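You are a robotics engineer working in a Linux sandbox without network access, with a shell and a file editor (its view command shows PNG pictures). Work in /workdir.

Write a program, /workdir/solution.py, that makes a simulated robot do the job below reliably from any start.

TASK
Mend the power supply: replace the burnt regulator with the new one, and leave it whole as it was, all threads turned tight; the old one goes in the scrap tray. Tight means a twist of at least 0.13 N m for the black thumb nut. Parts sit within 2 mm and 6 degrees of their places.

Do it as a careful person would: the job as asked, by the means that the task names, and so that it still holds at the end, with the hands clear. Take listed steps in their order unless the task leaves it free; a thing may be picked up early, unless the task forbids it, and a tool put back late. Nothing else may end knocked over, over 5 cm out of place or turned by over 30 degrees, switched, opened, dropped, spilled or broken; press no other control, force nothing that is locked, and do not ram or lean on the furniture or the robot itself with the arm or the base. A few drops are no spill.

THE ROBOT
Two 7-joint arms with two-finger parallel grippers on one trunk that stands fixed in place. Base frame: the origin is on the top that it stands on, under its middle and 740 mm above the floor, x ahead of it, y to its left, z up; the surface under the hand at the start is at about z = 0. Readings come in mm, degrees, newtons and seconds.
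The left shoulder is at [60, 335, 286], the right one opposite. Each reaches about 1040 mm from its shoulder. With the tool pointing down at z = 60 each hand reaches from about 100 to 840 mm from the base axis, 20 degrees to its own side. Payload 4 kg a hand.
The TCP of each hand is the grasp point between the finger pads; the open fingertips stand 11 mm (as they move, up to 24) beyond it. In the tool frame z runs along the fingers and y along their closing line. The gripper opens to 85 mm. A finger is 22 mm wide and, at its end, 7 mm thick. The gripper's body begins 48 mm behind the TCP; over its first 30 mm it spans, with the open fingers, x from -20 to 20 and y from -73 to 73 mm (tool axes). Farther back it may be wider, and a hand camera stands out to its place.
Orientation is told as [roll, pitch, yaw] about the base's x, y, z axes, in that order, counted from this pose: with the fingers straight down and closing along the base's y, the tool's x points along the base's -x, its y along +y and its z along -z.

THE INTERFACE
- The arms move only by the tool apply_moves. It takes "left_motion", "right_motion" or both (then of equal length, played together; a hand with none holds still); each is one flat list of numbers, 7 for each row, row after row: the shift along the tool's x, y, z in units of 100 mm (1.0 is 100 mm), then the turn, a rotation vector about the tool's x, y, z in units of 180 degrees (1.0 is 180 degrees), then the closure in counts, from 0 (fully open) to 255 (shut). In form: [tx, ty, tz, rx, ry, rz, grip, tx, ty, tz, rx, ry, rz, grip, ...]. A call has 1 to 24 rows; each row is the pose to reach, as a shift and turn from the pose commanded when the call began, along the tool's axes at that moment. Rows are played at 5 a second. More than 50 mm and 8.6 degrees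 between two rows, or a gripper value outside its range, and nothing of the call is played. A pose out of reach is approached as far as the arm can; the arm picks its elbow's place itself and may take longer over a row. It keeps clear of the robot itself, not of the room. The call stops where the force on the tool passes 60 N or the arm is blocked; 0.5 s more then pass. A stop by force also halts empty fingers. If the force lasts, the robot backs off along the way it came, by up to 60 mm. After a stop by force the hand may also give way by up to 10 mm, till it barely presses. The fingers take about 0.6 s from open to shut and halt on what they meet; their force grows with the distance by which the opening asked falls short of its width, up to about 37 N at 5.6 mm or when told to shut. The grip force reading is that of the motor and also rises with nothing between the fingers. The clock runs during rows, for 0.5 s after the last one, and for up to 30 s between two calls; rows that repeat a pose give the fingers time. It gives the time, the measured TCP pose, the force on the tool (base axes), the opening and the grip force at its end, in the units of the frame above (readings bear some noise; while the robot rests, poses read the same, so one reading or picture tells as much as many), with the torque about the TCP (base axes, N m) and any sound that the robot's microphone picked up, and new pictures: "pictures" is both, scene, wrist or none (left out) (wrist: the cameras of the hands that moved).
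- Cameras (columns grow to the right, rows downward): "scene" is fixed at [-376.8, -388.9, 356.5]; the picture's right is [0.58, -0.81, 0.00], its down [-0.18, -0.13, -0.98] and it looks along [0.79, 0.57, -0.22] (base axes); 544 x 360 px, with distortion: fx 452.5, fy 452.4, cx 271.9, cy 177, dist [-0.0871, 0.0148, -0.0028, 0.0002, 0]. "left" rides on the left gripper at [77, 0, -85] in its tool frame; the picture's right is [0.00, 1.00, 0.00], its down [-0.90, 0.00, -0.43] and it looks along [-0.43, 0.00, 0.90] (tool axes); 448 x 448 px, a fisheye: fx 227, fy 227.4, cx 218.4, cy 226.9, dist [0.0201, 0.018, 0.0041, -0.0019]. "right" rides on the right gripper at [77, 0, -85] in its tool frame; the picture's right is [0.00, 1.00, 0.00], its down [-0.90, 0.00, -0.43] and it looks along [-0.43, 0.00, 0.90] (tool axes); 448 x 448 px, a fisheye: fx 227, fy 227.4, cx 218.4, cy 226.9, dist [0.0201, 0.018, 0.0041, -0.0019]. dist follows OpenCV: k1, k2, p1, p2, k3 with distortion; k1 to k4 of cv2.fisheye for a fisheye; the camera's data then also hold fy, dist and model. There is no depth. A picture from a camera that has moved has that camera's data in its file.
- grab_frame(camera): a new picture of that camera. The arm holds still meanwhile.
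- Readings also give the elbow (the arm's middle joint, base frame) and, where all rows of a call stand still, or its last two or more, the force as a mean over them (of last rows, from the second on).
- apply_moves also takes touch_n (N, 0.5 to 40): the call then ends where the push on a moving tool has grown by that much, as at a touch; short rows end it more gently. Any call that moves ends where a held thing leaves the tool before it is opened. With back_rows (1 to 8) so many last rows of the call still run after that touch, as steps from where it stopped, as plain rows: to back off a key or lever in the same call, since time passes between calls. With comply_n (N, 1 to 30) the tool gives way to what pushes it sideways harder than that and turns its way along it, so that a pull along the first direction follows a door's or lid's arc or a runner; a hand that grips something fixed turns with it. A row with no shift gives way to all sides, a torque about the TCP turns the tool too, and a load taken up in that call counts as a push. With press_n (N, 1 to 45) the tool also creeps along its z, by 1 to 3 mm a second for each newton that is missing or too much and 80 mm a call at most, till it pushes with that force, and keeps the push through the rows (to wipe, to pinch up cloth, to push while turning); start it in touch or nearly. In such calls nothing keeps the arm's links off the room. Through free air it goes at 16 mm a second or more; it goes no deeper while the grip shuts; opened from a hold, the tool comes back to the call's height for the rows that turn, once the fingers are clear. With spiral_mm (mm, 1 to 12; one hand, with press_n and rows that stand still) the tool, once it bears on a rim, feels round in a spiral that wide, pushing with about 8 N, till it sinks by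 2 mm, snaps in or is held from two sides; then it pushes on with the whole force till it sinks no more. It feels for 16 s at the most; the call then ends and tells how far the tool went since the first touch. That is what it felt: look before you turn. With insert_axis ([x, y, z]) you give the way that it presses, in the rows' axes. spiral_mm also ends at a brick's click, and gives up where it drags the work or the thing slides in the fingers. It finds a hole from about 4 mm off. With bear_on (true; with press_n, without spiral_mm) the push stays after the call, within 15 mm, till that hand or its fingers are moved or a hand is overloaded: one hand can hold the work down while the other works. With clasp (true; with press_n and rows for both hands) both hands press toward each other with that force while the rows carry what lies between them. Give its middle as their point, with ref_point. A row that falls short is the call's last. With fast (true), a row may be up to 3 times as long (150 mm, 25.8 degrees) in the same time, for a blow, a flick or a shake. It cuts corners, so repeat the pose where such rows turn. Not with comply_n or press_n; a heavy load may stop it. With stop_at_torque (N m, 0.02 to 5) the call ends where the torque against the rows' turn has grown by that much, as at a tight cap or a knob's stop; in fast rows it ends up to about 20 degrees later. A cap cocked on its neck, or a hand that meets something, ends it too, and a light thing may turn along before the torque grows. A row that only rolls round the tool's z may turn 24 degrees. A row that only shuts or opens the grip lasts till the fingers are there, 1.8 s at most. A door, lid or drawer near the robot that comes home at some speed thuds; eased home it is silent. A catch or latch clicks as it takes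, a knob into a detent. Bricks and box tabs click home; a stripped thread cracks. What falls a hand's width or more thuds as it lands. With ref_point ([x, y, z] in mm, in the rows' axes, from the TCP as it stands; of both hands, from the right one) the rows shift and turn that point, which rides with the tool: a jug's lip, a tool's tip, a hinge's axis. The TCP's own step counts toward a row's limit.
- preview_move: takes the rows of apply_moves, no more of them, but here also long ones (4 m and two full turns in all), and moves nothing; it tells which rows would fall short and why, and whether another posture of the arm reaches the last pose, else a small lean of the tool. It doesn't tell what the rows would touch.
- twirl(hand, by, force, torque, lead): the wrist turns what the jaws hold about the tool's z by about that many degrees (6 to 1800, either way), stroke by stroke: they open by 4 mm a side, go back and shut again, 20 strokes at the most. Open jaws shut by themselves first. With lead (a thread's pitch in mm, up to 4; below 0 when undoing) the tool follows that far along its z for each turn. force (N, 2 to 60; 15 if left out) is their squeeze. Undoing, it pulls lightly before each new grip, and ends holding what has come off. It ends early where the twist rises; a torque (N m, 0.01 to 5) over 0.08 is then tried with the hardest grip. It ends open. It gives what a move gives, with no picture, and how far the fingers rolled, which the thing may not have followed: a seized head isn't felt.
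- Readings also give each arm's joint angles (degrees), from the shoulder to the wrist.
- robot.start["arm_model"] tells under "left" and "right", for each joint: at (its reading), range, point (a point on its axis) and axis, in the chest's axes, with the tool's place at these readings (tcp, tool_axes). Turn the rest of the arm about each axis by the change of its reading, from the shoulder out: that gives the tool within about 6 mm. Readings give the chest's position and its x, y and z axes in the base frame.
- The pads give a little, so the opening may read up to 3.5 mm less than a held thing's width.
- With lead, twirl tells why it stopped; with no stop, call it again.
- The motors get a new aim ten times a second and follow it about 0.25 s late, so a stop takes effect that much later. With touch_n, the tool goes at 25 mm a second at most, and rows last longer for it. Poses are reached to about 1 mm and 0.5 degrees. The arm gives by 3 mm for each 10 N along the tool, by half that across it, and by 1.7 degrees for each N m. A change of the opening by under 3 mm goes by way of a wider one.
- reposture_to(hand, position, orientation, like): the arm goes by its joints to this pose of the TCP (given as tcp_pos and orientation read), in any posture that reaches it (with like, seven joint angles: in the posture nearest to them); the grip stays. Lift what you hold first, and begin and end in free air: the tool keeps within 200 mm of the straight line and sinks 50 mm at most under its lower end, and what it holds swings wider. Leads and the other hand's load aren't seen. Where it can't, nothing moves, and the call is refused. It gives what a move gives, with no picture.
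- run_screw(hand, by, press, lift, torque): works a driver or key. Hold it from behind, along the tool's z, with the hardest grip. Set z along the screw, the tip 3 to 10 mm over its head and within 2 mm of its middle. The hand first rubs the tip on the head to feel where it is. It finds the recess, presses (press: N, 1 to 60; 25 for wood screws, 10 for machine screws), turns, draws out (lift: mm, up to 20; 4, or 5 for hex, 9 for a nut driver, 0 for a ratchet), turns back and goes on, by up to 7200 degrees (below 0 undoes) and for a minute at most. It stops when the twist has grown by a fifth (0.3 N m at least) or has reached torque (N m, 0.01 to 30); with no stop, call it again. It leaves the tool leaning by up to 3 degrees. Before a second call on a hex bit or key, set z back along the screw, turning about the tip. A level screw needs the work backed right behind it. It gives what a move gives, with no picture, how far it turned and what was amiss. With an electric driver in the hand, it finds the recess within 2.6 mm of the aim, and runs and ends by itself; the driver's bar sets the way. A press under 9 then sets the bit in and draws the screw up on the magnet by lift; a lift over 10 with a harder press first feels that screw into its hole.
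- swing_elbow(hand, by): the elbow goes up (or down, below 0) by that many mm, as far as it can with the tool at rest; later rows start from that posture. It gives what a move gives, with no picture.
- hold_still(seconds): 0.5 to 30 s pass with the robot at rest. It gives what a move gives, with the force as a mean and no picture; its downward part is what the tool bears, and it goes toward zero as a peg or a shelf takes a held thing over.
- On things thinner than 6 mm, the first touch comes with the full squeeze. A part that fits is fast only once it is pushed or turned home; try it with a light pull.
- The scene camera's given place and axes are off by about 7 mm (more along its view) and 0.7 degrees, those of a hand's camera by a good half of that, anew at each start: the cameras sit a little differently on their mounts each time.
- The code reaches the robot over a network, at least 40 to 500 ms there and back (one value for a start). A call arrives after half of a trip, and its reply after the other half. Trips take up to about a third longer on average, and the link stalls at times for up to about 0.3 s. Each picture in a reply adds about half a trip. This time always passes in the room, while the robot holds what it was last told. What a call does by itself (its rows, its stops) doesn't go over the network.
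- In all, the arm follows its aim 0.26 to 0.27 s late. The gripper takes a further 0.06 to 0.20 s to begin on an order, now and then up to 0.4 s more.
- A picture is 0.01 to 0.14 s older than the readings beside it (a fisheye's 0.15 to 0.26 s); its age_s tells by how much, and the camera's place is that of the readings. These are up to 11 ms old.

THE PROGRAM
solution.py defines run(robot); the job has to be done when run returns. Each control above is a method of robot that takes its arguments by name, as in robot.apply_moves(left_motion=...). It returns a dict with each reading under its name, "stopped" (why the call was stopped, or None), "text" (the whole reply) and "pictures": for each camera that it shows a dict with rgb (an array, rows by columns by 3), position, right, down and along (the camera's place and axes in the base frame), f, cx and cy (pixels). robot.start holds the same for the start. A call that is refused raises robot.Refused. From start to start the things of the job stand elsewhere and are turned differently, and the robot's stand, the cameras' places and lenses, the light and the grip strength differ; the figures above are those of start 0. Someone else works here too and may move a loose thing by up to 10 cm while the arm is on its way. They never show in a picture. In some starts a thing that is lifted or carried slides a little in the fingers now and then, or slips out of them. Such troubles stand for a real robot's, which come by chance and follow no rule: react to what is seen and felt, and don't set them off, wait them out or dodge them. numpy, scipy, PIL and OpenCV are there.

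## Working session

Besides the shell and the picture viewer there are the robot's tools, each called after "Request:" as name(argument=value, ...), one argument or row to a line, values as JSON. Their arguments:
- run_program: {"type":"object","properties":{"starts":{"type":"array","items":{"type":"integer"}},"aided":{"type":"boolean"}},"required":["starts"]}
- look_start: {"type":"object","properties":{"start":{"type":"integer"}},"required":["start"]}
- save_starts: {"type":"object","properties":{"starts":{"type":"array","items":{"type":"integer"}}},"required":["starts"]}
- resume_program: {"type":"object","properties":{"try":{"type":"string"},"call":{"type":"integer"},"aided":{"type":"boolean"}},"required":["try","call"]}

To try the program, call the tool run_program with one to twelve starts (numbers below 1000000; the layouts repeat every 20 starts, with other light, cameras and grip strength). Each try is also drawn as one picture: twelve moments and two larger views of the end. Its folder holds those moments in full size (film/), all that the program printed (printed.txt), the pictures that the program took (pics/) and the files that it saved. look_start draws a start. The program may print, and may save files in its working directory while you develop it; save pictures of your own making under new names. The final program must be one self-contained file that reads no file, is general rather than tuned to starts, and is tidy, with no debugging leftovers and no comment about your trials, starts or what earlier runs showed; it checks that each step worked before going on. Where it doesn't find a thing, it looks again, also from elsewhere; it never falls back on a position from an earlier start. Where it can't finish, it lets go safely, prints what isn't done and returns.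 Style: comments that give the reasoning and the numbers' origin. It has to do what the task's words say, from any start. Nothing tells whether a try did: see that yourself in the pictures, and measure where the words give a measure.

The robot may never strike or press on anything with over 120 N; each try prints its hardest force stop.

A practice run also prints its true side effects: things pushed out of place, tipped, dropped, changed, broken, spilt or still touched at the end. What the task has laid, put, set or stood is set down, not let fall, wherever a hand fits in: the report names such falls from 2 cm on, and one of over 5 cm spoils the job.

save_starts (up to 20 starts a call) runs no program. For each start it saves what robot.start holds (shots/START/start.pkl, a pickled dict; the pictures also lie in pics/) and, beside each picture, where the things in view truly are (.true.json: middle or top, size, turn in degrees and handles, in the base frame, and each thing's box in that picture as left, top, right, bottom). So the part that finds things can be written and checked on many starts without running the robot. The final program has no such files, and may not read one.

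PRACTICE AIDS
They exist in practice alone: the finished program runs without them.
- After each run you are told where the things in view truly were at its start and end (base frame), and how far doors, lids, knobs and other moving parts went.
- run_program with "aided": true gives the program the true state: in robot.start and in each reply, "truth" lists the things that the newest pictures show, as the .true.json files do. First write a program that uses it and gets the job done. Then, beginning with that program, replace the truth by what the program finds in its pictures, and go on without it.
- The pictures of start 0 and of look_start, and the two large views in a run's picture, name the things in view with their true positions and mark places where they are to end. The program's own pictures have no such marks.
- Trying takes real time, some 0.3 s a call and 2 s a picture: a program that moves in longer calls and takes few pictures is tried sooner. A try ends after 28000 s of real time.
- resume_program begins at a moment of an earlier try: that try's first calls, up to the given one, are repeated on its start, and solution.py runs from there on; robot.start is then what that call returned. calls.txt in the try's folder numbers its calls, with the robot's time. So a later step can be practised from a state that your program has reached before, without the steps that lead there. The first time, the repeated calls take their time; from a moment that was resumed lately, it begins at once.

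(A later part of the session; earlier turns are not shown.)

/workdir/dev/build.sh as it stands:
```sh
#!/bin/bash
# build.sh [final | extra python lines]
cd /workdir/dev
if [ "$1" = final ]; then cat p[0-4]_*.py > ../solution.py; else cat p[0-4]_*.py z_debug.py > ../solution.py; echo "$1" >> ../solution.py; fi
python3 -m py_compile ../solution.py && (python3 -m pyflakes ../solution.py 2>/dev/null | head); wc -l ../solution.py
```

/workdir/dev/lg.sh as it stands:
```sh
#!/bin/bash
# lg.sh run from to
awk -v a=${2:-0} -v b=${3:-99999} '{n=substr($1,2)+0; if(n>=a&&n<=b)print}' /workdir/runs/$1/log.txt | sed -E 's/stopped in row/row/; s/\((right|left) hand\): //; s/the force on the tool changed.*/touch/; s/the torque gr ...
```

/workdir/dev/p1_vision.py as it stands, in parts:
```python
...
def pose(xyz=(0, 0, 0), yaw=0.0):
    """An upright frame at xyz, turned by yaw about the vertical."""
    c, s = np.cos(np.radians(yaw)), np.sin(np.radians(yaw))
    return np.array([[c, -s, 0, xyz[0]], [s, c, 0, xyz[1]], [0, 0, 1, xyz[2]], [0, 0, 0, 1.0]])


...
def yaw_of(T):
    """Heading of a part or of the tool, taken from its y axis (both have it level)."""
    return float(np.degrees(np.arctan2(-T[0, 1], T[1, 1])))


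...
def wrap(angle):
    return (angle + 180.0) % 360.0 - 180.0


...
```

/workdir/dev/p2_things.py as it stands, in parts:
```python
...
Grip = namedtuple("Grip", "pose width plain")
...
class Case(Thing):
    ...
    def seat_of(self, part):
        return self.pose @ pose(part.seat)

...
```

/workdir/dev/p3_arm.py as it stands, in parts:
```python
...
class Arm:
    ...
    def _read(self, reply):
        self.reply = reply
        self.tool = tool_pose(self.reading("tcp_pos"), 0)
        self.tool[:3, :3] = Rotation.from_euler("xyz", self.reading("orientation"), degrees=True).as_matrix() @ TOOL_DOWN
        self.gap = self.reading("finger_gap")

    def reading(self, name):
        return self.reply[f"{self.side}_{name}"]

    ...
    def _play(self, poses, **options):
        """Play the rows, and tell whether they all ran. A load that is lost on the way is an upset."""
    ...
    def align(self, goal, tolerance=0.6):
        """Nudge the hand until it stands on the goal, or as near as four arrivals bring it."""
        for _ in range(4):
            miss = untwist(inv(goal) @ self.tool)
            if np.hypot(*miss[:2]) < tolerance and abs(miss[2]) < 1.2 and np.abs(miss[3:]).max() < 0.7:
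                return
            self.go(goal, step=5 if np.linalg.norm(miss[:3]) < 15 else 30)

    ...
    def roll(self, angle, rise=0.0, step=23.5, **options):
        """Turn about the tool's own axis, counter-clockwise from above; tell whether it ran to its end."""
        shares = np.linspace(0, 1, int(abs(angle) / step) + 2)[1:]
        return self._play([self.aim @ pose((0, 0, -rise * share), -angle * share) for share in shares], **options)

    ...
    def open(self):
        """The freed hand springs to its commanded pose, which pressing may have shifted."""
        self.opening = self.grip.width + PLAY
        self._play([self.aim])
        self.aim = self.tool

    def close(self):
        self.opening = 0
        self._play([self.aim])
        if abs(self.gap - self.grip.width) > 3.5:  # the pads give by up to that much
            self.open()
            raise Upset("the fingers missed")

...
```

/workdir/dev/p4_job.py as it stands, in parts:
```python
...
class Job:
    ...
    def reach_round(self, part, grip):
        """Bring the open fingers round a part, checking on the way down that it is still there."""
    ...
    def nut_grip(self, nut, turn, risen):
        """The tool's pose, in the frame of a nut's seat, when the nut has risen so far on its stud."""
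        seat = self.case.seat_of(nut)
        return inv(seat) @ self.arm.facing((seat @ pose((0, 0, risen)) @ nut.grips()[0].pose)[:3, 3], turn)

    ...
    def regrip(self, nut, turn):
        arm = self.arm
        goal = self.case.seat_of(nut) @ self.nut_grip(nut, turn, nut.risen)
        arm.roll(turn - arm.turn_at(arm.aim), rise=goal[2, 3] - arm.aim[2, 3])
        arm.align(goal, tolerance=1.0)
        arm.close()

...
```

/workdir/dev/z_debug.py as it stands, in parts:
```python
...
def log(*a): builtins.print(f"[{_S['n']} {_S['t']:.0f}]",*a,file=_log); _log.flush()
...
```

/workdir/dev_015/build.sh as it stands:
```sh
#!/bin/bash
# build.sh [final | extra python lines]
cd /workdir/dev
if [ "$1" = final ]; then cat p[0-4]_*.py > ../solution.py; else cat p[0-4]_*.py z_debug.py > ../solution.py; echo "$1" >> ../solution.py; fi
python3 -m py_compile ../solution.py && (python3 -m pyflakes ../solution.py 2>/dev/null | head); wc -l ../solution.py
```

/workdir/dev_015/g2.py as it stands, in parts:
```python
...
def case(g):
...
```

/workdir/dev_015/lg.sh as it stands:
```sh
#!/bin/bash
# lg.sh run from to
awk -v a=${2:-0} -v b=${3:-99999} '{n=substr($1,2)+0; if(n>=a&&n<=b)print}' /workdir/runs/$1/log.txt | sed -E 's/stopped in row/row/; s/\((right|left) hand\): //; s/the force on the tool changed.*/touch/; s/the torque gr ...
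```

```bash
cd /workdir/dev
./lg.sh 020_start64 320 352 | cut -c1-170; ./lg.sh 020_start68 930 945 | cut -c1-170
cat > x_tight.py <<'EOF'
def tn(job):
    job.robot.grab_frame(camera=job.arm.side); a=job.arm
    c=[t for t in _S['truth'] if 'nut' in t['name'] and 'centre' in t]; k=[t for t in _S['truth'] if 'case' in t['name'] and 'centre' in t]
    if not c or not k: return None
    t=min(c,key=lambda t:np.hypot(*(a.tool[:2,3]-t['centre'][:2])))
    return round(wrap(t['yaw']-k[0]['yaw'])),k[0]['yaw']
def exp1(job,nut):
    a=job.arm; job.reach_round(nut,Grip(job.nut_grip(nut,60,0),22,True)); a.align(job.case.seat_of(nut)@job.nut_grip(nut,60,0)); a.close(); y0=yaw_of(a.tool)
    for d,n in ((3,12),(-4,36)):
        for k in range(n):
            a._play([a.aim@pose(yaw=-d)]); T=[a.reading('torque')[2]]
            for _ in range(2): a._play([a.aim]); T.append(a.reading('torque')[2])
            log('CURVE',round(wrap(yaw_of(a.tool)-y0)),tn(job),T,a.gap)
    a.open()
def exp2(job,nut):
    a=job.arm; job.reach_round(nut,Grip(job.nut_grip(nut,0,0),22,True)); a.close(); a.roll(70,step=8); a.open(); log('LOOSE',tn(job))
    for th in (0.1,0.13,0.16,0.22,0.22,0.22,0.3,0.3):
        job.regrip(nut,30); y0=yaw_of(a.tool); s=not a.roll(-70,step=3,stop_at_torque=th); T=a.reading('torque')[2]; y=round(wrap(yaw_of(a.tool)-y0)); a.open(); log('THRESH',th,s,y,T,tn(job))
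    job.regrip(nut,0); a.roll(100,step=8); a.open(); log('LOOSE',tn(job))
    for th in (0.1,0.13,0.16,0.2,0.3,0.4):
        job.regrip(nut,30); r=job.robot.twirl(hand=a.side,by=120,torque=th,lead=0.8); a._read(r); a.aim=a.tool; a.opening=36
        log('TWIRL',th,r['stopped'],[l for l in r['text'].split('\n') if not l.startswith(('left_','right_','chest','t:','stopped'))],tn(job))
    a.open()
HOOK={1:exp1,2:exp2}; LAST=2
EOF
./build.sh "$(cat x_tight.py)"
```

```text
[321 454]  track first nut True 0.98 132.2 150.7 0.0 0.5 0.0 TRUE [133. 152.] z0.0 y62.0 t0
[324 460]  track first nut True 0.91 132.2 151.1 0.0 0.6 0.0 TRUE [133. 152.] z0.0 y62.0 t0
[328 464]  hold first nut right 132.8 151.1 26.9 0.6 180.0 turn 99 held [ 0.6  0.  26.9] gap 22.5 F [0.5, 1.1, 0.0]
[329 467]   move {} [133.3, 151.3, 122.7] [0.0, 0.0, 0.7] F [-0.8, 0.5, -0.4] T [-0.01, 0.0, 0.01] gap 0.0 row 10 the held thing left the tool; the commanded
[329 467] upset the first nut slipped out
[336 476]  spot first nut True 123.9 145.4 0.0 1.2 0.0 TRUE [124. 146.] z0.0 y83.0 t180
[342 486]  track first nut True 0.93 122.5 145.1 0.0 1.4 0.0 TRUE [124. 146.] z0.0 y83.0 t180
[345 492]  track first nut False 0.00 122.5 145.1 0.0 1.4 0.0 TRUE [ 74. 116.] z0.0 y81.0 t180
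[345 492] upset the first nut has moved
[351 498]  track first nut False 0.00 122.5 145.1 0.0 1.4 0.0 TRUE [ 74. 116.] z0.0 y81.0 t180
[351 498]  spot first nut True 73.2 116.0 0.0 1.3 0.0 TRUE [ 74. 116.] z0.0 y81.0 t180
[351 498] upset the first nut was not where it was last seen
[931 1306]   pull -0.2 [387.5, 84.9, 136.3] [-0.1, 0.5, 0.0]
[932 1308]   pull 0.2 [388.6, 85.4, 139.1] [0.1, -1.2, 0.0]
[933 1309]   pull -0.1 [387.8, 84.9, 141.1] [-0.6, -0.3, 0.1]
[933 1309]  hold first nut left 387.8 84.9 141.1 -87.5 179.7 turn 130 held [ 0.   0.  26.5] gap 21.4 F [-0.6, -0.3, 0.1]
[935 1310]  free_spot 480.0 -4.0 0.0 120.0 0.0
[937 1316]   move {} [479.3, -0.5, 162.0] [0.2, -0.2, 123.7] F [-0.2, -0.9, -0.4] T [0.01, -0.02, 0.01] gap 0.0 row 22 the held thing left the tool; the commanded  heard:
[937 1316] upset the first nut slipped out
[942 1320]  spot first nut True 460.9 14.4 0.0 124.1 0.0 TRUE [462.  14.] z0.0 y-14.0 t0
1535 ../solution.py
```

Request:
run_program(
  starts=[60,63],
  aided=true,
)

```text
start 60: the program ran to its end; ended at 346 s after 319 calls; force stops 0; side effects: none; picture: runs/021_start60/film.png
truly, at the start (base frame, mm): power supply case middle [285.0, 149.0, 55.0], turned -100.0 degrees; regulator middle [160.0, 57.0, 7.0], turned 171.0 degrees; supply cover middle [290.0, 148.0, 84.0], turned -100.0 degrees; black thumb nut middle [299.0, 199.0, 109.0], turned -100.0 degrees; black thumb nut middle [282.0, 96.0, 109.0], turned -100.0 degrees; scrap tray top [307.0, -84.0, 4.0], turned -44.0 degrees; oscilloscope time knob middle [576.0, 489.0, 115.0], turned to 0.0 degrees (shut 0.0, open 270.0); oscilloscope scale knob middle [574.0, 531.0, 115.0], turned to 0.0 degrees (shut 0.0, open 270.0); oscilloscope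 level knob middle [575.0, 511.0, 72.0], turned to 0.0 degrees (shut 0.0, open 270.0); power supply leaflet middle [565.0, 116.0, 133.0], turned -93.0 degrees; scrap tray middle [307.0, -84.0, 13.0], turned -44.0 degrees; oscilloscope middle [644.0, 620.0, 80.0], turned -87.0 degrees
truly, at the end (base frame, mm): power supply case middle [284.0, 149.0, 55.0], turned -100.0 degrees; regulator middle [160.0, 57.0, 7.0], turned 171.0 degrees; supply cover middle [290.0, 148.0, 84.0], turned -100.0 degrees; black thumb nut middle [299.0, 199.0, 109.0], turned -137.0 degrees; black thumb nut middle [281.0, 97.0, 109.0], turned -136.0 degrees; scrap tray top [307.0, -84.0, 4.0], turned -44.0 degrees; power supply leaflet middle [565.0, 116.0, 133.0], turned -93.0 degrees; oscilloscope scale knob middle [574.0, 531.0, 115.0], turned to 0.0 degrees (shut 0.0, open 270.0); oscilloscope time knob middle [576.0, 489.0, 115.0], turned to 0.0 degrees (shut 0.0, open 270.0); oscilloscope level knob middle [575.0, 511.0, 72.0], turned to 0.0 degrees (shut 0.0, open 270.0); scrap tray middle [307.0, -84.0, 13.0], turned -44.0 degrees; oscilloscope middle [644.0, 620.0, 80.0], turned -87.0 degrees
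truly, parts that move: oscilloscope time knob turns from 0 (shut) to 270 (open) degrees: 0 at the start, 0 to 0 on the way, 0 at the end; oscilloscope scale knob turns from 0 (shut) to 270 (open) degrees: 0 at the start, 0 to 0 on the way, 0 at the end; oscilloscope level knob turns from 0 (shut) to 270 (open) degrees: 0 at the start, 0 to 0 on the way, 0 at the end
[318] Done: the new regulator is in, the supply is closed, and the burnt one is in the scrap tray.

start 63: the program ran to its end; ended at 409 s after 315 calls; force stops 0; side effects: none; picture: runs/021_start63/film.png
truly, at the start (base frame, mm): power supply case middle [235.0, 141.0, 55.0], turned -119.0 degrees; regulator middle [264.0, -29.0, 7.0], turned -117.0 degrees; supply cover middle [241.0, 138.0, 84.0], turned -119.0 degrees; black thumb nut middle [266.0, 184.0, 109.0], turned -119.0 degrees; black thumb nut middle [215.0, 93.0, 109.0], turned -119.0 degrees; scrap tray top [384.0, -160.0, 4.0], turned -90.0 degrees; oscilloscope time knob middle [626.0, 489.0, 115.0], turned to 0.0 degrees (shut 0.0, open 270.0); oscilloscope scale knob middle [624.0, 531.0, 115.0], turned to 0.0 degrees (shut 0.0, open 270.0); oscilloscope level knob middle [625.0, 511.0, 72.0], turned to 0.0 degrees (shut 0.0, open 270.0); power supply leaflet middle [625.0, 53.0, 133.0], turned -88.0 degrees; scrap tray middle [384.0, -160.0, 13.0], turned -90.0 degrees
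truly, at the end (base frame, mm): power supply case middle [235.0, 141.0, 55.0], turned -119.0 degrees; regulator middle [264.0, -29.0, 7.0], turned -117.0 degrees; supply cover middle [240.0, 138.0, 84.0], turned -119.0 degrees; black thumb nut middle [266.0, 184.0, 109.0], turned -166.0 degrees; black thumb nut middle [215.0, 93.0, 109.0], turned -164.0 degrees; scrap tray top [384.0, -160.0, 4.0], turned -90.0 degrees; oscilloscope scale knob middle [624.0, 531.0, 115.0], turned to 0.0 degrees (shut 0.0, open 270.0); oscilloscope time knob middle [626.0, 489.0, 115.0], turned to 0.0 degrees (shut 0.0, open 270.0); oscilloscope level knob middle [625.0, 511.0, 72.0], turned to 0.0 degrees (shut 0.0, open 270.0); power supply leaflet middle [625.0, 53.0, 133.0], turned -88.0 degrees
truly, parts that move: oscilloscope time knob turns from 0 (shut) to 270 (open) degrees: 0 at the start, 0 to 0 on the way, 0 at the end; oscilloscope scale knob turns from 0 (shut) to 270 (open) degrees: 0 at the start, 0 to 0 on the way, 0 at the end; oscilloscope level knob turns from 0 (shut) to 270 (open) degrees: 0 at the start, 0 to 0 on the way, 0 at the end
[314] Done: the new regulator is in, the supply is closed, and the burnt one is in the scrap tray.
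```

```bash
cd /workdir/runs; for r in 021_*; do grep -h "CURVE" $r/log.txt | sed -E 's/^.*CURVE //' | awk '{printf "%s | ", $0} NR%3==0 {print ""}'; grep -h "LOOSE\|THRESH\|TWIRL\|heard\|Trace\|Error" $r/log.txt | cut -c1-330; done
```

```text
3 (3, -100.0) [-0.02, -0.02, 0.0] 22.0 | 6 (6, -100.0) [-0.05, -0.01, -0.03] 22.0 | 9 (9, -100.0) [-0.03, -0.06, -0.02] 22.0 | 
12 (12, -100.0) [-0.04, -0.03, 0.03] 22.0 | 15 (15, -100.0) [-0.03, -0.03, -0.04] 22.0 | 18 (18, -100.0) [-0.05, -0.01, -0.04] 22.0 | 
21 (21, -100.0) [-0.02, -0.02, 0.0] 22.0 | 24 (24, -100.0) [-0.02, -0.02, 0.02] 22.0 | 27 (28, -100.0) [-0.02, 0.05, 0.03] 22.0 | 
30 (30, -100.0) [0.02, 0.02, 0.0] 22.0 | 33 (34, -100.0) [0.0, 0.01, 0.02] 22.0 | 36 (37, -100.0) [-0.04, 0.02, -0.01] 22.0 | 
32 (33, -100.0) [0.0, -0.04, -0.03] 22.0 | 28 (29, -100.0) [0.0, -0.04, 0.0] 22.0 | 24 (25, -100.0) [-0.01, -0.02, 0.01] 22.0 | 
20 (21, -100.0) [0.02, 0.03, 0.03] 22.0 | 16 (17, -100.0) [0.02, 0.02, -0.02] 22.0 | 12 (13, -100.0) [0.03, 0.02, 0.02] 22.0 | 
8 (9, -100.0) [0.03, 0.0, -0.02] 22.0 | 4 (6, -100.0) [0.02, 0.0, -0.01] 22.0 | 0 (2, -100.0) [0.05, 0.04, 0.01] 22.0 | 
-4 (-2, -100.0) [0.02, 0.01, 0.01] 22.0 | -8 (-6, -100.0) [0.14, 0.04, 0.03] 22.0 | -12 (-10, -100.0) [0.05, 0.07, 0.05] 22.0 | 
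-16 (-13, -100.0) [0.11, -0.01, -0.02] 22.0 | -20 (-14, -100.0) [0.12, 0.01, 0.09] 21.4 | -24 (-16, -100.0) [0.13, 0.1, 0.01] 21.4 | 
-28 (-18, -100.0) [0.2, 0.02, -0.01] 21.4 | -32 (-21, -100.0) [0.13, 0.19, 0.07] 21.4 | -36 (-24, -100.0) [0.28, -0.01, -0.13] 21.4 | 
-40 (-26, -100.0) [0.22, 0.2, 0.04] 21.4 | -44 (-29, -100.0) [0.15, 0.12, -0.04] 22.0 | -48 (-29, -100.0) [0.07, -0.04, 0.1] 22.0 | 
-52 (-30, -100.0) [0.25, 0.1, 0.02] 22.0 | -56 (-30, -100.0) [0.14, -0.07, 0.0] 22.0 | -60 (-30, -100.0) [0.18, 0.04, -0.01] 21.7 | 
-64 (-31, -100.0) [0.34, 0.2, 0.19] 21.7 | -68 (-32, -100.0) [0.3, 0.19, 0.07] 21.7 | -72 (-34, -100.0) [0.3, 0.2, 0.08] 22.2 | 
-76 (-34, -100.0) [0.23, 0.1, -0.03] 22.2 | -80 (-34, -100.0) [0.12, 0.13, 0.05] 22.2 | -84 (-35, -100.0) [0.04, -0.09, 0.09] 21.4 | 
-88 (-35, -100.0) [0.15, 0.01, 0.0] 21.4 | -92 (-35, -100.0) [0.25, 0.25, -0.04] 21.4 | -96 (-35, -100.0) [0.15, 0.2, 0.09] 21.8 | 
-100 (-36, -100.0) [0.22, 0.23, 0.11] 21.8 | -104 (-36, -100.0) [0.24, 0.2, 0.01] 21.8 | -108 (-36, -100.0) [0.14, 0.16, -0.15] 21.4 | 
[242 186] LOOSE (70, -100.0)
[248 197] THRESH 0.1 False -70 0.07 (1, -100.0)
[253 202] THRESH 0.13 True -9 0.0 (-8, -100.0)
[258 207] THRESH 0.16 True -7 -0.08 (-14, -100.0)
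[264 213] THRESH 0.22 True -9 -0.1 (-23, -100.0)
[269 218] THRESH 0.22 True -5 -0.16 (-22, -100.0)
[274 222] THRESH 0.22 True -5 -0.16 (-22, -100.0)
[280 232] THRESH 0.3 True -38 -0.15 (-32, -100.0)
[285 238] THRESH 0.3 True -20 -0.17 (-33, -100.0)
[290 245] LOOSE (66, -100.0)
[294 262] TWIRL 0.1 the twist at the wrist rose to the torque asked for ['fingers rolled: 73.0', 'strokes: 3'] (-13, -100.0)
[299 276] TWIRL 0.13 the twist at the wrist rose to the torque asked for ['fingers rolled: 1.0', 'strokes: 2'] (-17, -100.0)
[304 290] TWIRL 0.16 the twist at the wrist rose to the torque asked for ['fingers rolled: 1.0', 'strokes: 2'] (-21, -100.0)
[309 305] TWIRL 0.2 the twist at the wrist rose to the torque asked for ['fingers rolled: 1.0', 'strokes: 2'] (-19, -100.0)
[313 322] TWIRL 0.3 the twist at the wrist rose to the torque asked for ['fingers rolled: 31.0', 'strokes: 2'] (-34, -100.0)
[317 342] TWIRL 0.4 None ['fingers rolled: 120.0', 'strokes: 3'] (-37, -100.0)
3 (3, -119.0) [-0.03, -0.05, 0.04] 22.1 | 6 (5, -119.0) [-0.05, 0.03, 0.02] 22.1 | 9 (8, -119.0) [-0.04, 0.01, 0.04] 22.1 | 
12 (11, -119.0) [0.01, -0.02, 0.02] 22.1 | 15 (14, -119.0) [-0.09, 0.01, 0.03] 22.1 | 18 (17, -119.0) [-0.03, 0.02, -0.02] 22.1 | 
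21 (20, -119.0) [-0.02, -0.01, 0.01] 22.1 | 24 (23, -119.0) [0.02, 0.02, -0.06] 22.1 | 27 (26, -119.0) [0.03, 0.0, 0.0] 22.1 | 
30 (29, -119.0) [-0.06, 0.01, -0.02] 22.1 | 33 (32, -119.0) [-0.02, 0.0, -0.02] 22.1 | 36 (35, -119.0) [-0.02, 0.01, 0.02] 22.1 | 
32 (31, -119.0) [-0.03, -0.02, 0.02] 22.1 | 28 (27, -119.0) [0.03, 0.02, 0.01] 22.1 | 24 (23, -119.0) [0.0, -0.03, -0.05] 22.1 | 
20 (19, -119.0) [0.02, -0.04, -0.02] 22.1 | 16 (15, -119.0) [0.03, -0.02, -0.03] 22.1 | 12 (11, -119.0) [0.05, 0.01, 0.04] 22.1 | 
8 (7, -119.0) [0.03, 0.01, 0.0] 22.1 | 4 (3, -119.0) [0.05, -0.01, 0.02] 22.1 | 0 (-1, -119.0) [0.06, 0.03, -0.02] 22.1 | 
-4 (-5, -119.0) [0.1, -0.01, 0.03] 22.1 | -8 (-9, -119.0) [0.08, -0.06, 0.06] 22.1 | -12 (-13, -119.0) [0.13, 0.06, 0.03] 22.1 | 
-16 (-17, -119.0) [0.14, 0.11, 0.04] 22.1 | -20 (-21, -119.0) [0.26, 0.04, -0.03] 22.1 | -24 (-25, -119.0) [0.22, 0.1, 0.03] 22.1 | 
-28 (-29, -119.0) [0.27, 0.29, -0.07] 22.1 | -32 (-32, -119.0) [0.31, 0.02, 0.08] 22.1 | -36 (-32, -119.0) [0.19, 0.26, 0.13] 22.1 | 
-40 (-33, -119.0) [0.26, 0.06, -0.04] 22.1 | -44 (-33, -119.0) [0.2, 0.16, 0.13] 21.5 | -48 (-35, -119.0) [0.23, 0.13, 0.14] 21.5 | 
-52 (-38, -119.0) [0.34, 0.01, 0.05] 21.5 | -56 (-40, -119.0) [0.3, 0.13, 0.19] 21.5 | -60 (-41, -119.0) [0.39, 0.22, 0.29] 21.9 | 
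-64 (-42, -119.0) [0.2, 0.03, 0.17] 21.9 | -68 (-42, -119.0) [0.19, -0.08, 0.18] 21.9 | -72 (-42, -119.0) [0.16, 0.02, -0.19] 21.9 | 
-76 (-42, -119.0) [0.1, 0.15, -0.21] 21.6 | -80 (-42, -119.0) [0.25, 0.11, 0.17] 21.6 | -84 (-43, -119.0) [0.26, 0.27, 0.22] 22.1 | 
-88 (-43, -119.0) [0.24, 0.14, -0.02] 22.1 | -92 (-44, -119.0) [0.18, 0.27, -0.16] 22.1 | -96 (-44, -119.0) [0.19, 0.13, 0.11] 22.1 | 
-100 (-44, -119.0) [0.23, 0.09, 0.0] 21.6 | -104 (-45, -119.0) [0.32, 0.14, 0.21] 21.6 | -108 (-46, -119.0) [0.35, 0.28, 0.14] 21.6 | 
[241 249] LOOSE (69, -119.0)
[246 260] THRESH 0.1 False -70 0.09 (-1, -119.0)
[251 267] THRESH 0.13 True -8 0.02 (-8, -119.0)
[256 273] THRESH 0.16 True -6 -0.13 (-13, -119.0)
[261 280] THRESH 0.22 True -13 -0.21 (-27, -119.0)
[267 286] THRESH 0.22 True -1 -0.08 (-27, -119.0)
[272 292] THRESH 0.22 True -1 -0.11 (-27, -119.0)
[277 297] THRESH 0.3 True -2 -0.22 (-28, -119.0)
[282 303] THRESH 0.3 True -4 -0.09 (-28, -119.0)
[287 311] LOOSE (72, -119.0)
[291 328] TWIRL 0.1 the twist at the wrist rose to the torque asked for ['fingers rolled: 67.0', 'strokes: 3'] (-11, -119.0)
[295 343] TWIRL 0.13 the twist at the wrist rose to the torque asked for ['fingers rolled: 1.0', 'strokes: 2'] (-15, -119.0)
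[299 358] TWIRL 0.16 the twist at the wrist rose to the torque asked for ['fingers rolled: 1.0', 'strokes: 2'] (-18, -119.0)
[303 372] TWIRL 0.2 the twist at the wrist rose to the torque asked for ['fingers rolled: 1.0', 'strokes: 2'] (-35, -119.0)
[307 384] TWIRL 0.3 None ['fingers rolled: 120.0', 'strokes: 2'] (-46, -119.0)
[313 404] TWIRL 0.4 the twist at the wrist rose to the torque asked for ['fingers rolled: 28.0', 'strokes: 2'] (-47, -119.0)
```

```bash
cd /workdir/dev; ls; wc -l p*.py; cat build.sh; cat p0_head.py; cat p1_vision.py
```

```text
build.sh
ds.py
e1.py
e10.py
e11.py
e2.py
e3.py
e4.py
e5.py
e6.py
e7.py
e8.py
e9.py
ed.py
g1.py
g2.py
g3.py
g4.py
geo.py
lg.sh
lib0.py
lk.py
mont.py
p0_head.py
p1_vision.py
p2_things.py
p3_arm.py
p4_job.py
t1.py
t2.py
t3.py
t4.py
t5.py
t6.py
t7.py
t8.py
tools.py
x_boom.py
x_drop.py
x_nut.py
x_tight.py
z_debug.py
   18 p0_head.py
  327 p1_vision.py
  282 p2_things.py
  234 p3_arm.py
  533 p4_job.py
 1394 total
#!/bin/bash
# build.sh [final | extra python lines]
cd /workdir/dev
if [ "$1" = final ]; then cat p[0-4]_*.py > ../solution.py; else cat p[0-4]_*.py z_debug.py > ../solution.py; echo "$1" >> ../solution.py; fi
python3 -m py_compile ../solution.py && (python3 -m pyflakes ../solution.py 2>/dev/null | head); wc -l ../solution.py
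"""Mend the power supply: swap its burnt regulator for the new one and close it again.

The leaflet builds the supply in the order regulator, heat sink, fan, cover, two thumb nuts. The
parts come off in the reverse order, wait on free spots of the bench, and go back the way round
they were. All seeing is done with the hand cameras: a thing is first picked out by its tint, then
a model of its edges is fitted to the picture. A held part is measured in the same picture as the
case, so neither a camera error nor a slide in the fingers spoils the aim. Every step is checked,
and is repeated from a fresh look if something has moved, slipped or is in the way.

Units are mm, degrees, N and N m.
"""

from collections import namedtuple

import cv2
import numpy as np
from scipy import ndimage
from scipy.spatial.transform import Rotation
# --------------------------------------------------------------------------
# Poses: 4x4 matrices, mm and degrees
# --------------------------------------------------------------------------

TOOL_DOWN = np.diag([-1.0, 1.0, -1.0])  # tool axes at roll = pitch = yaw = 0


def pose(xyz=(0, 0, 0), yaw=0.0):
    """An upright frame at xyz, turned by yaw about the vertical."""
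    c, s = np.cos(np.radians(yaw)), np.sin(np.radians(yaw))
    return np.array([[c, -s, 0, xyz[0]], [s, c, 0, xyz[1]], [0, 0, 1, xyz[2]], [0, 0, 0, 1.0]])


def twist(v):
    """The pose for a shift v[:3] and a rotation vector v[3:]."""
    T = np.eye(4)
    T[:3, :3] = cv2.Rodrigues(np.radians(np.asarray(v[3:], float)))[0]
    T[:3, 3] = v[:3]
    return T


def untwist(T):
    return np.r_[T[:3, 3], Rotation.from_matrix(T[:3, :3]).as_rotvec(degrees=True)]


def inv(T):
    out = np.eye(4)
    out[:3, :3] = T[:3, :3].T
    out[:3, 3] = -T[:3, :3].T @ T[:3, 3]
    return out


def apply(T, points):
    return np.asarray(points, float) @ T[:3, :3].T + T[:3, 3]


def shifted(T, dx=0.0, dy=0.0, dz=0.0):
    """T moved along the base's axes."""
    return pose((dx, dy, dz)) @ T


def yaw_of(T):
    """Heading of a part or of the tool, taken from its y axis (both have it level)."""
    return float(np.degrees(np.arctan2(-T[0, 1], T[1, 1])))


def tilt_of(T):
    return float(np.degrees(np.arccos(np.clip(T[2, 2], -1, 1))))


def wrap(angle):
    return (angle + 180.0) % 360.0 - 180.0


def upright(T, z=0.0):
    """A thing at T, stood level at height z."""
    return pose((T[0, 3], T[1, 3], z), yaw_of(T))


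def apart(A, B):
    """The level distance between two poses."""
    return float(np.linalg.norm(A[:2, 3] - B[:2, 3]))


def tool_pose(xyz, yaw):
    """The tool pointing straight down."""
    T = pose(xyz, yaw)
    T[:3, :3] = T[:3, :3] @ TOOL_DOWN
    return T


def tip_reach(gap):
    """How far the fingertips stand beyond the TCP (measured by touching the table)."""
    return float(np.interp(gap, [0, 11, 25, 38.5, 52, 65, 85], [23.9, 24.3, 23.9, 22.7, 20.5, 17.7, 10.9]))


# --------------------------------------------------------------------------
# Shapes: what a camera can see of a thing
# --------------------------------------------------------------------------

UP = (0.0, 0.0, 1.0)
DOWN = (0.0, 0.0, -1.0)


def leaning(out, angle):
    return np.cos(np.radians(angle)) * np.array(UP) + np.sin(np.radians(angle)) * np.array(out)


class Shape:
    """Points along a thing's edges, and solid blocks that hide what lies behind them.

    Each point has the edge's direction, the normals of the two faces that meet there (it shows
    if either faces the camera), and a shade: +1 if the left side of the edge, seen from outside,
    is the brighter one, -1 if it is the darker one, 0 if that depends on the background.
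    """

    def __init__(self):
        self.table = np.zeros((0, 13))
        self.blocks = np.zeros((0, 2, 3))

    def _add(self, points, along, face1, face2, shade):
        columns = [np.broadcast_to(c, points.shape) for c in (points, along, face1, face2)]
        self.table = np.vstack([self.table, np.hstack(columns + [np.full((len(points), 1), shade)])])

    def line(self, a, b, face1=UP, face2=UP, shade=0, margin=2.0, step=3.0):
        a, b = np.array(a, float), np.array(b, float)
        length = np.linalg.norm(b - a)
        at = np.linspace(margin, length - margin, max(2, round((length - 2 * margin) / step) + 1))
        self._add(a + np.outer(at, b - a) / length, (b - a) / length, face1, face2, shade)

    def rectangle(self, half_x, half_y, z, face=UP, lean=None, **more):
        """The level edges of a box, counter-clockwise, or lines on faces that lean outward."""
        corners = [(half_x, -half_y, z), (half_x, half_y, z), (-half_x, half_y, z), (-half_x, -half_y, z)]
        for i, out in enumerate([(1, 0, 0), (0, 1, 0), (-1, 0, 0), (0, -1, 0)]):
            faces = (face, out) if lean is None else [leaning(out, lean)] * 2
            self.line(corners[i], corners[(i + 1) % 4], *faces, **more)

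    def circle(self, x, y, z, radius, lean=0, shade=0, step=2.0):
        """A level circle, counter-clockwise, on a face that leans outward by so many degrees."""
        at = np.linspace(0, 2 * np.pi, max(8, round(2 * np.pi * radius / step)), endpoint=False)
        out = np.stack([np.cos(at), np.sin(at), 0 * at], 1)
        face = leaning(out, lean)
        self._add(np.array([x, y, z]) + radius * out, np.cross(UP, out), face, face, shade)

    def block(self, half_x, half_y, z0, z1, x=0.0, y=0.0):
        self.blocks = np.vstack([self.blocks, [[[x - half_x, y - half_y, z0], [x + half_x, y + half_y, z1]]]])

    def join(self, other, offset):
        self.table = np.vstack([self.table, other.table + np.r_[offset, np.zeros(10)]])
        self.blocks = np.vstack([self.blocks, other.blocks + offset])


def hand_shape(gap):
    """The gripper as blocks in the tool frame: pads, the links behind them, and the body."""
    shape, tip = Shape(), tip_reach(gap)
    for side in (-1, 1):
        shape.block(12.5, 8, tip - 45, tip + 1, y=side * (gap / 2 + 7))
        shape.block(14, 25, tip - 70, tip - 40, y=side * (gap / 2 + 24))
        shape.block(21, 25, -100, tip - 50, y=side * (gap / 2 + 22))
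    shape.block(22, 50, -100, tip - 60 - 0.3 * (85 - gap))
    return shape


# --------------------------------------------------------------------------
# Pictures and fitting shapes to them
# --------------------------------------------------------------------------

class View:
    """One picture of a hand's fisheye camera.

    mount is the camera's calibrated correction of its given place, shared by all its pictures.
    hiders maps the hand and the things on the table to (shape, pose): they can hide an edge.
    mat is the colour of the bench mat to this camera, against which all tints are judged.
    """

    def __init__(self, picture, mount, hiders, mat=None):
        self.rgb = picture["rgb"].astype(np.float32)
        self.given = np.eye(4)
        axes = np.array([picture["right"], picture["down"], picture["along"]], float).T
        self.given[:3, :3] = Rotation.from_matrix(axes).as_matrix()
        self.given[:3, 3] = picture["position"]
        self.focal = np.array([picture["f"], picture["fy"]], float)
        self.centre = np.array([picture["cx"], picture["cy"]], float)
        self.dist = np.array(picture["dist"], float)
        self.mount, self.hiders = mount, hiders
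        self.mat = self._commonest_green() if mat is None else mat

    def _commonest_green(self):
        rgb = self.rgb.reshape(-1, 3)
        return np.median(rgb[(rgb[:, 1] > 1.15 * rgb[:, 0]) & (rgb[:, 1] > rgb[:, 2]) & (rgb[:, 1] > 50)], axis=0)

    def camera(self):
        return self.given @ twist(self.mount)

    def pixels(self, points):
        """Pixels of points in the camera's frame (OpenCV's fisheye model)."""
        r = np.hypot(points[..., 0], points[..., 1]) + 1e-9
        angle = np.minimum(np.arctan2(r, points[..., 2]), 1.5)
        k, a2 = self.dist, angle * angle
        bent = angle * (1 + a2 * (k[0] + a2 * (k[1] + a2 * (k[2] + a2 * k[3]))))
        return points[..., :2] * (bent / r)[..., None] * self.focal + self.centre

    def project(self, points):
        return self.pixels(apply(inv(self.camera()), points))

    def sees(self, points, but=None, also=()):
        """Which base-frame points lie in the lens's round image and behind no hider (but one)."""
        px = self.project(points)
        seen = np.all((px > 6) & (px < np.array(self.rgb.shape[1::-1]) - 7), -1)
        seen &= np.linalg.norm(px - self.centre, axis=-1) < 1.08 * self.focal[0]
        eye = self.camera()[:3, 3]
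        for shape, T in [hider for key, hider in self.hiders.items() if key is not but] + list(also):
            start = apply(inv(T), eye)
            ray = (apply(inv(T), points[seen]) - start + 1e-9).T
            hidden = np.zeros(ray.shape[1], bool)
            for low, high in shape.blocks:
                a, b = (low - start)[:, None] / ray, (high - start)[:, None] / ray
                enter, leave = np.minimum(a, b).max(0), np.maximum(a, b).min(0)
                hidden |= (enter < leave) & (leave > 0) & (enter < 0.99)
            seen[seen] = ~hidden
        return seen

    def colours(self, px):
        px = np.asarray(px, np.float32)
        rgb = cv2.remap(self.rgb, px.reshape(len(px), -1, 2), None, cv2.INTER_CUBIC, borderMode=cv2.BORDER_REPLICATE)
        return rgb.reshape(px.shape[:-1] + (3,))

    def has_tint(self, points, tint):
        """Which points show a tint. Log ratios to the mat cancel the camera's gain and cast.

        Grey things have about 0.4 more red against green than the mat, and the tray has 2 more.
        Shadow dims the mat by up to 0.9. The blue cover counts as dark, like its slots and handle.
        """
        ratio = np.log((np.maximum(self.colours(self.project(points)), 0) + 6) / (self.mat + 6))
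        light = ratio[..., 1]
        red, blue = ratio[..., 0] - light, ratio[..., 2] - light
        mat = (np.hypot(red, blue) < 0.19) & (light > -1.0)
        return {
            "mat": mat,
            "solid": ~mat,
            "red": red > 0.95,
            "pale": (red > 0.19) & (red < 0.8) & (light > -0.55),
            "dark": ~mat & (red < 0.95) & ((light < -0.55) | (blue > red + 0.15)),
        }[tint]

    def visible_edges(self, thing, T):
        table = thing.shape.table
        to_eye = apply(inv(T), self.camera()[:3, 3]) - table[:, :3]
        to_eye /= np.linalg.norm(to_eye, axis=1, keepdims=True)
        facing = np.maximum((to_eye * table[:, 6:9]).sum(1), (to_eye * table[:, 9:12]).sum(1))
        return table[(facing > 0.12) & self.sees(apply(T, table[:, :3]), but=thing, also=[(thing.shape, T)])]


class Edges:
    """For each visible edge point of a thing, the picture's colour steps within reach px of it."""

    KEEP = 4  # candidates for each point

    def __init__(self, view, thing, T, reach):
        table = view.visible_edges(thing, T)
        self.view, self.points = view, table[:, :3]
        self.px = view.project(apply(T, self.points))
        along = view.project(apply(T, self.points + 0.2 * table[:, 3:6])) - self.px
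        along /= np.linalg.norm(along, axis=1, keepdims=True) + 1e-9
        self.normal = np.stack([along[:, 1], -along[:, 0]], 1)  # to the edge's left
        self.offset = self.strength = np.zeros((0, self.KEEP))
        if not len(table):
            return
        at = np.arange(-reach - 1.5, reach + 1.6, 0.5)
        across = self.px[:, None] + at[None, :, None] * self.normal[:, None]
        profile = sum(view.colours(across + k * along[:, None]) for k in (-1, 0, 1)) / 3
        step = profile[:, 2:] - profile[:, :-2]
        size = np.linalg.norm(step, axis=2)
        size[step.sum(2) * table[:, 12:13] < 0] = 0
        left, mid, right = size[:, :-2], size[:, 1:-1], size[:, 2:]
        # Steps are weighed against the brightness around them, so that shadow does not hide them.
        contrast = mid / (profile[:, 2:-2].mean(2) + 25)
        contrast[(mid < left) | (mid <= right) | (contrast < 0.05)] = 0
        exact = at[2:-2] + 0.25 * (left - right) / np.minimum(left - 2 * mid + right, -1e-6)
        best = np.argsort(-contrast, axis=1)[:, :self.KEEP]
        self.offset = np.take_along_axis(exact, best, 1)
        self.strength = np.minimum(np.take_along_axis(contrast, best, 1) / 0.25, 1)

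    def place(self, T, camera):
        """Where the points fall along their normals if the thing is at T."""
        return ((self.view.pixels(apply(inv(camera) @ T, self.points)) - self.px) * self.normal).sum(1)

    def match(self, placed, scale):
        """Each point's miss against its likeliest candidate, and a robust weight for it."""
        miss = self.offset - placed[:, None]
        weight = self.strength / (1 + (miss / scale) ** 2) ** 2
        best = weight.argmax(1)[:, None]
        return np.take_along_axis(miss, best, 1)[:, 0], np.take_along_axis(weight, best, 1)[:, 0]


# A fitted pose; score is the share of the visible edge points that lie on a clear colour step.
Fit = namedtuple("Fit", "pose score")

FLAT = (30, 30, 0, 0, 0, 30)  # a thing that stands on a known level: x, y and yaw are free
ROUGH = (30, 30, 6, 1, 1, 30)  # the same, to a camera whose place is not calibrated yet
SLID = (0, 0, 6, 0, 0, 0)
FREE = (10, 10, 10, 10, 10, 10)
MOUNT_SPREAD = (4, 4, 4, 0.5, 0.5, 0.5)  # a little over the stated error of a hand camera's place


def fit(views, thing, T, spread=FLAT, reaches=(5, 2.5), calibrate=False):
    """Move a thing's shape from the pose T until its edges lie on the pictures' colour steps.

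    spread tells how far the thing may plausibly be from T, along and about its own axes (0 holds
    that axis). With calibrate, the camera's mount is fitted too, and changed in place.
    """
    mount = views[0].mount
    spread = np.r_[spread, MOUNT_SPREAD if calibrate else np.zeros(6)]
    free = np.flatnonzero(spread)
    x = np.r_[np.zeros(6), mount]

    def placed(x):
        at, on_hand = T @ twist(x[:6]), twist(x[6:])
        return [e.place(at, e.view.given @ on_hand) for e in edges]

    def matched(now, scale):
        return [np.concatenate(v) for v in zip(*[e.match(p, scale) for e, p in zip(edges, now)])]

    for reach in reaches:
        edges = [Edges(view, thing, T @ twist(x[:6]), reach) for view in views]
        now = placed(x)
        nudged = [np.concatenate(placed(x + 0.01 * np.eye(12)[i])) for i in free]
        slopes = (np.stack(nudged, 1) - np.concatenate(now)[:, None]) / 0.01
        for scale in np.geomspace(0.8 * reach, 0.2 * reach + 0.2, 6):
            miss, weight = matched(now, scale)
            normal = slopes.T @ (slopes * weight[:, None]) + np.diag(spread[free] ** -2.0)
            x[free] += np.linalg.solve(normal, slopes.T @ (weight * miss) - x[free] / spread[free] ** 2)
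            now = placed(x)
        mount[:] = x[6:]
    miss, weight = matched(now, 1.0)
    on_edge = (np.abs(miss) < 0.8) & (weight > 0.3)
    return Fit(T @ twist(x[:6]), float(on_edge.sum() / max(len(miss), 30)))


def best_fit(view, thing, T, spread, drops=(0,)):
    """Fit from several starts, because rows of fins and slots also match when shifted.
    Of fits that are about as good, the one nearest to T wins."""
    shifts = [(0, 0)] + [(-4, 0), (4, 0)] * (spread[0] > 1) + [(0, -4), (0, 4)] * (spread[1] > 1)
    starts = [T @ pose((*shift, -drop)) for drop in drops for shift in shifts]
    best = max((fit([view], thing, start, spread) for start in starts),
               key=lambda found: found.score - 0.01 * np.linalg.norm(untwist(inv(T) @ found.pose)))
    return fit([view], thing, best.pose, spread, reaches=(2.5,))
```

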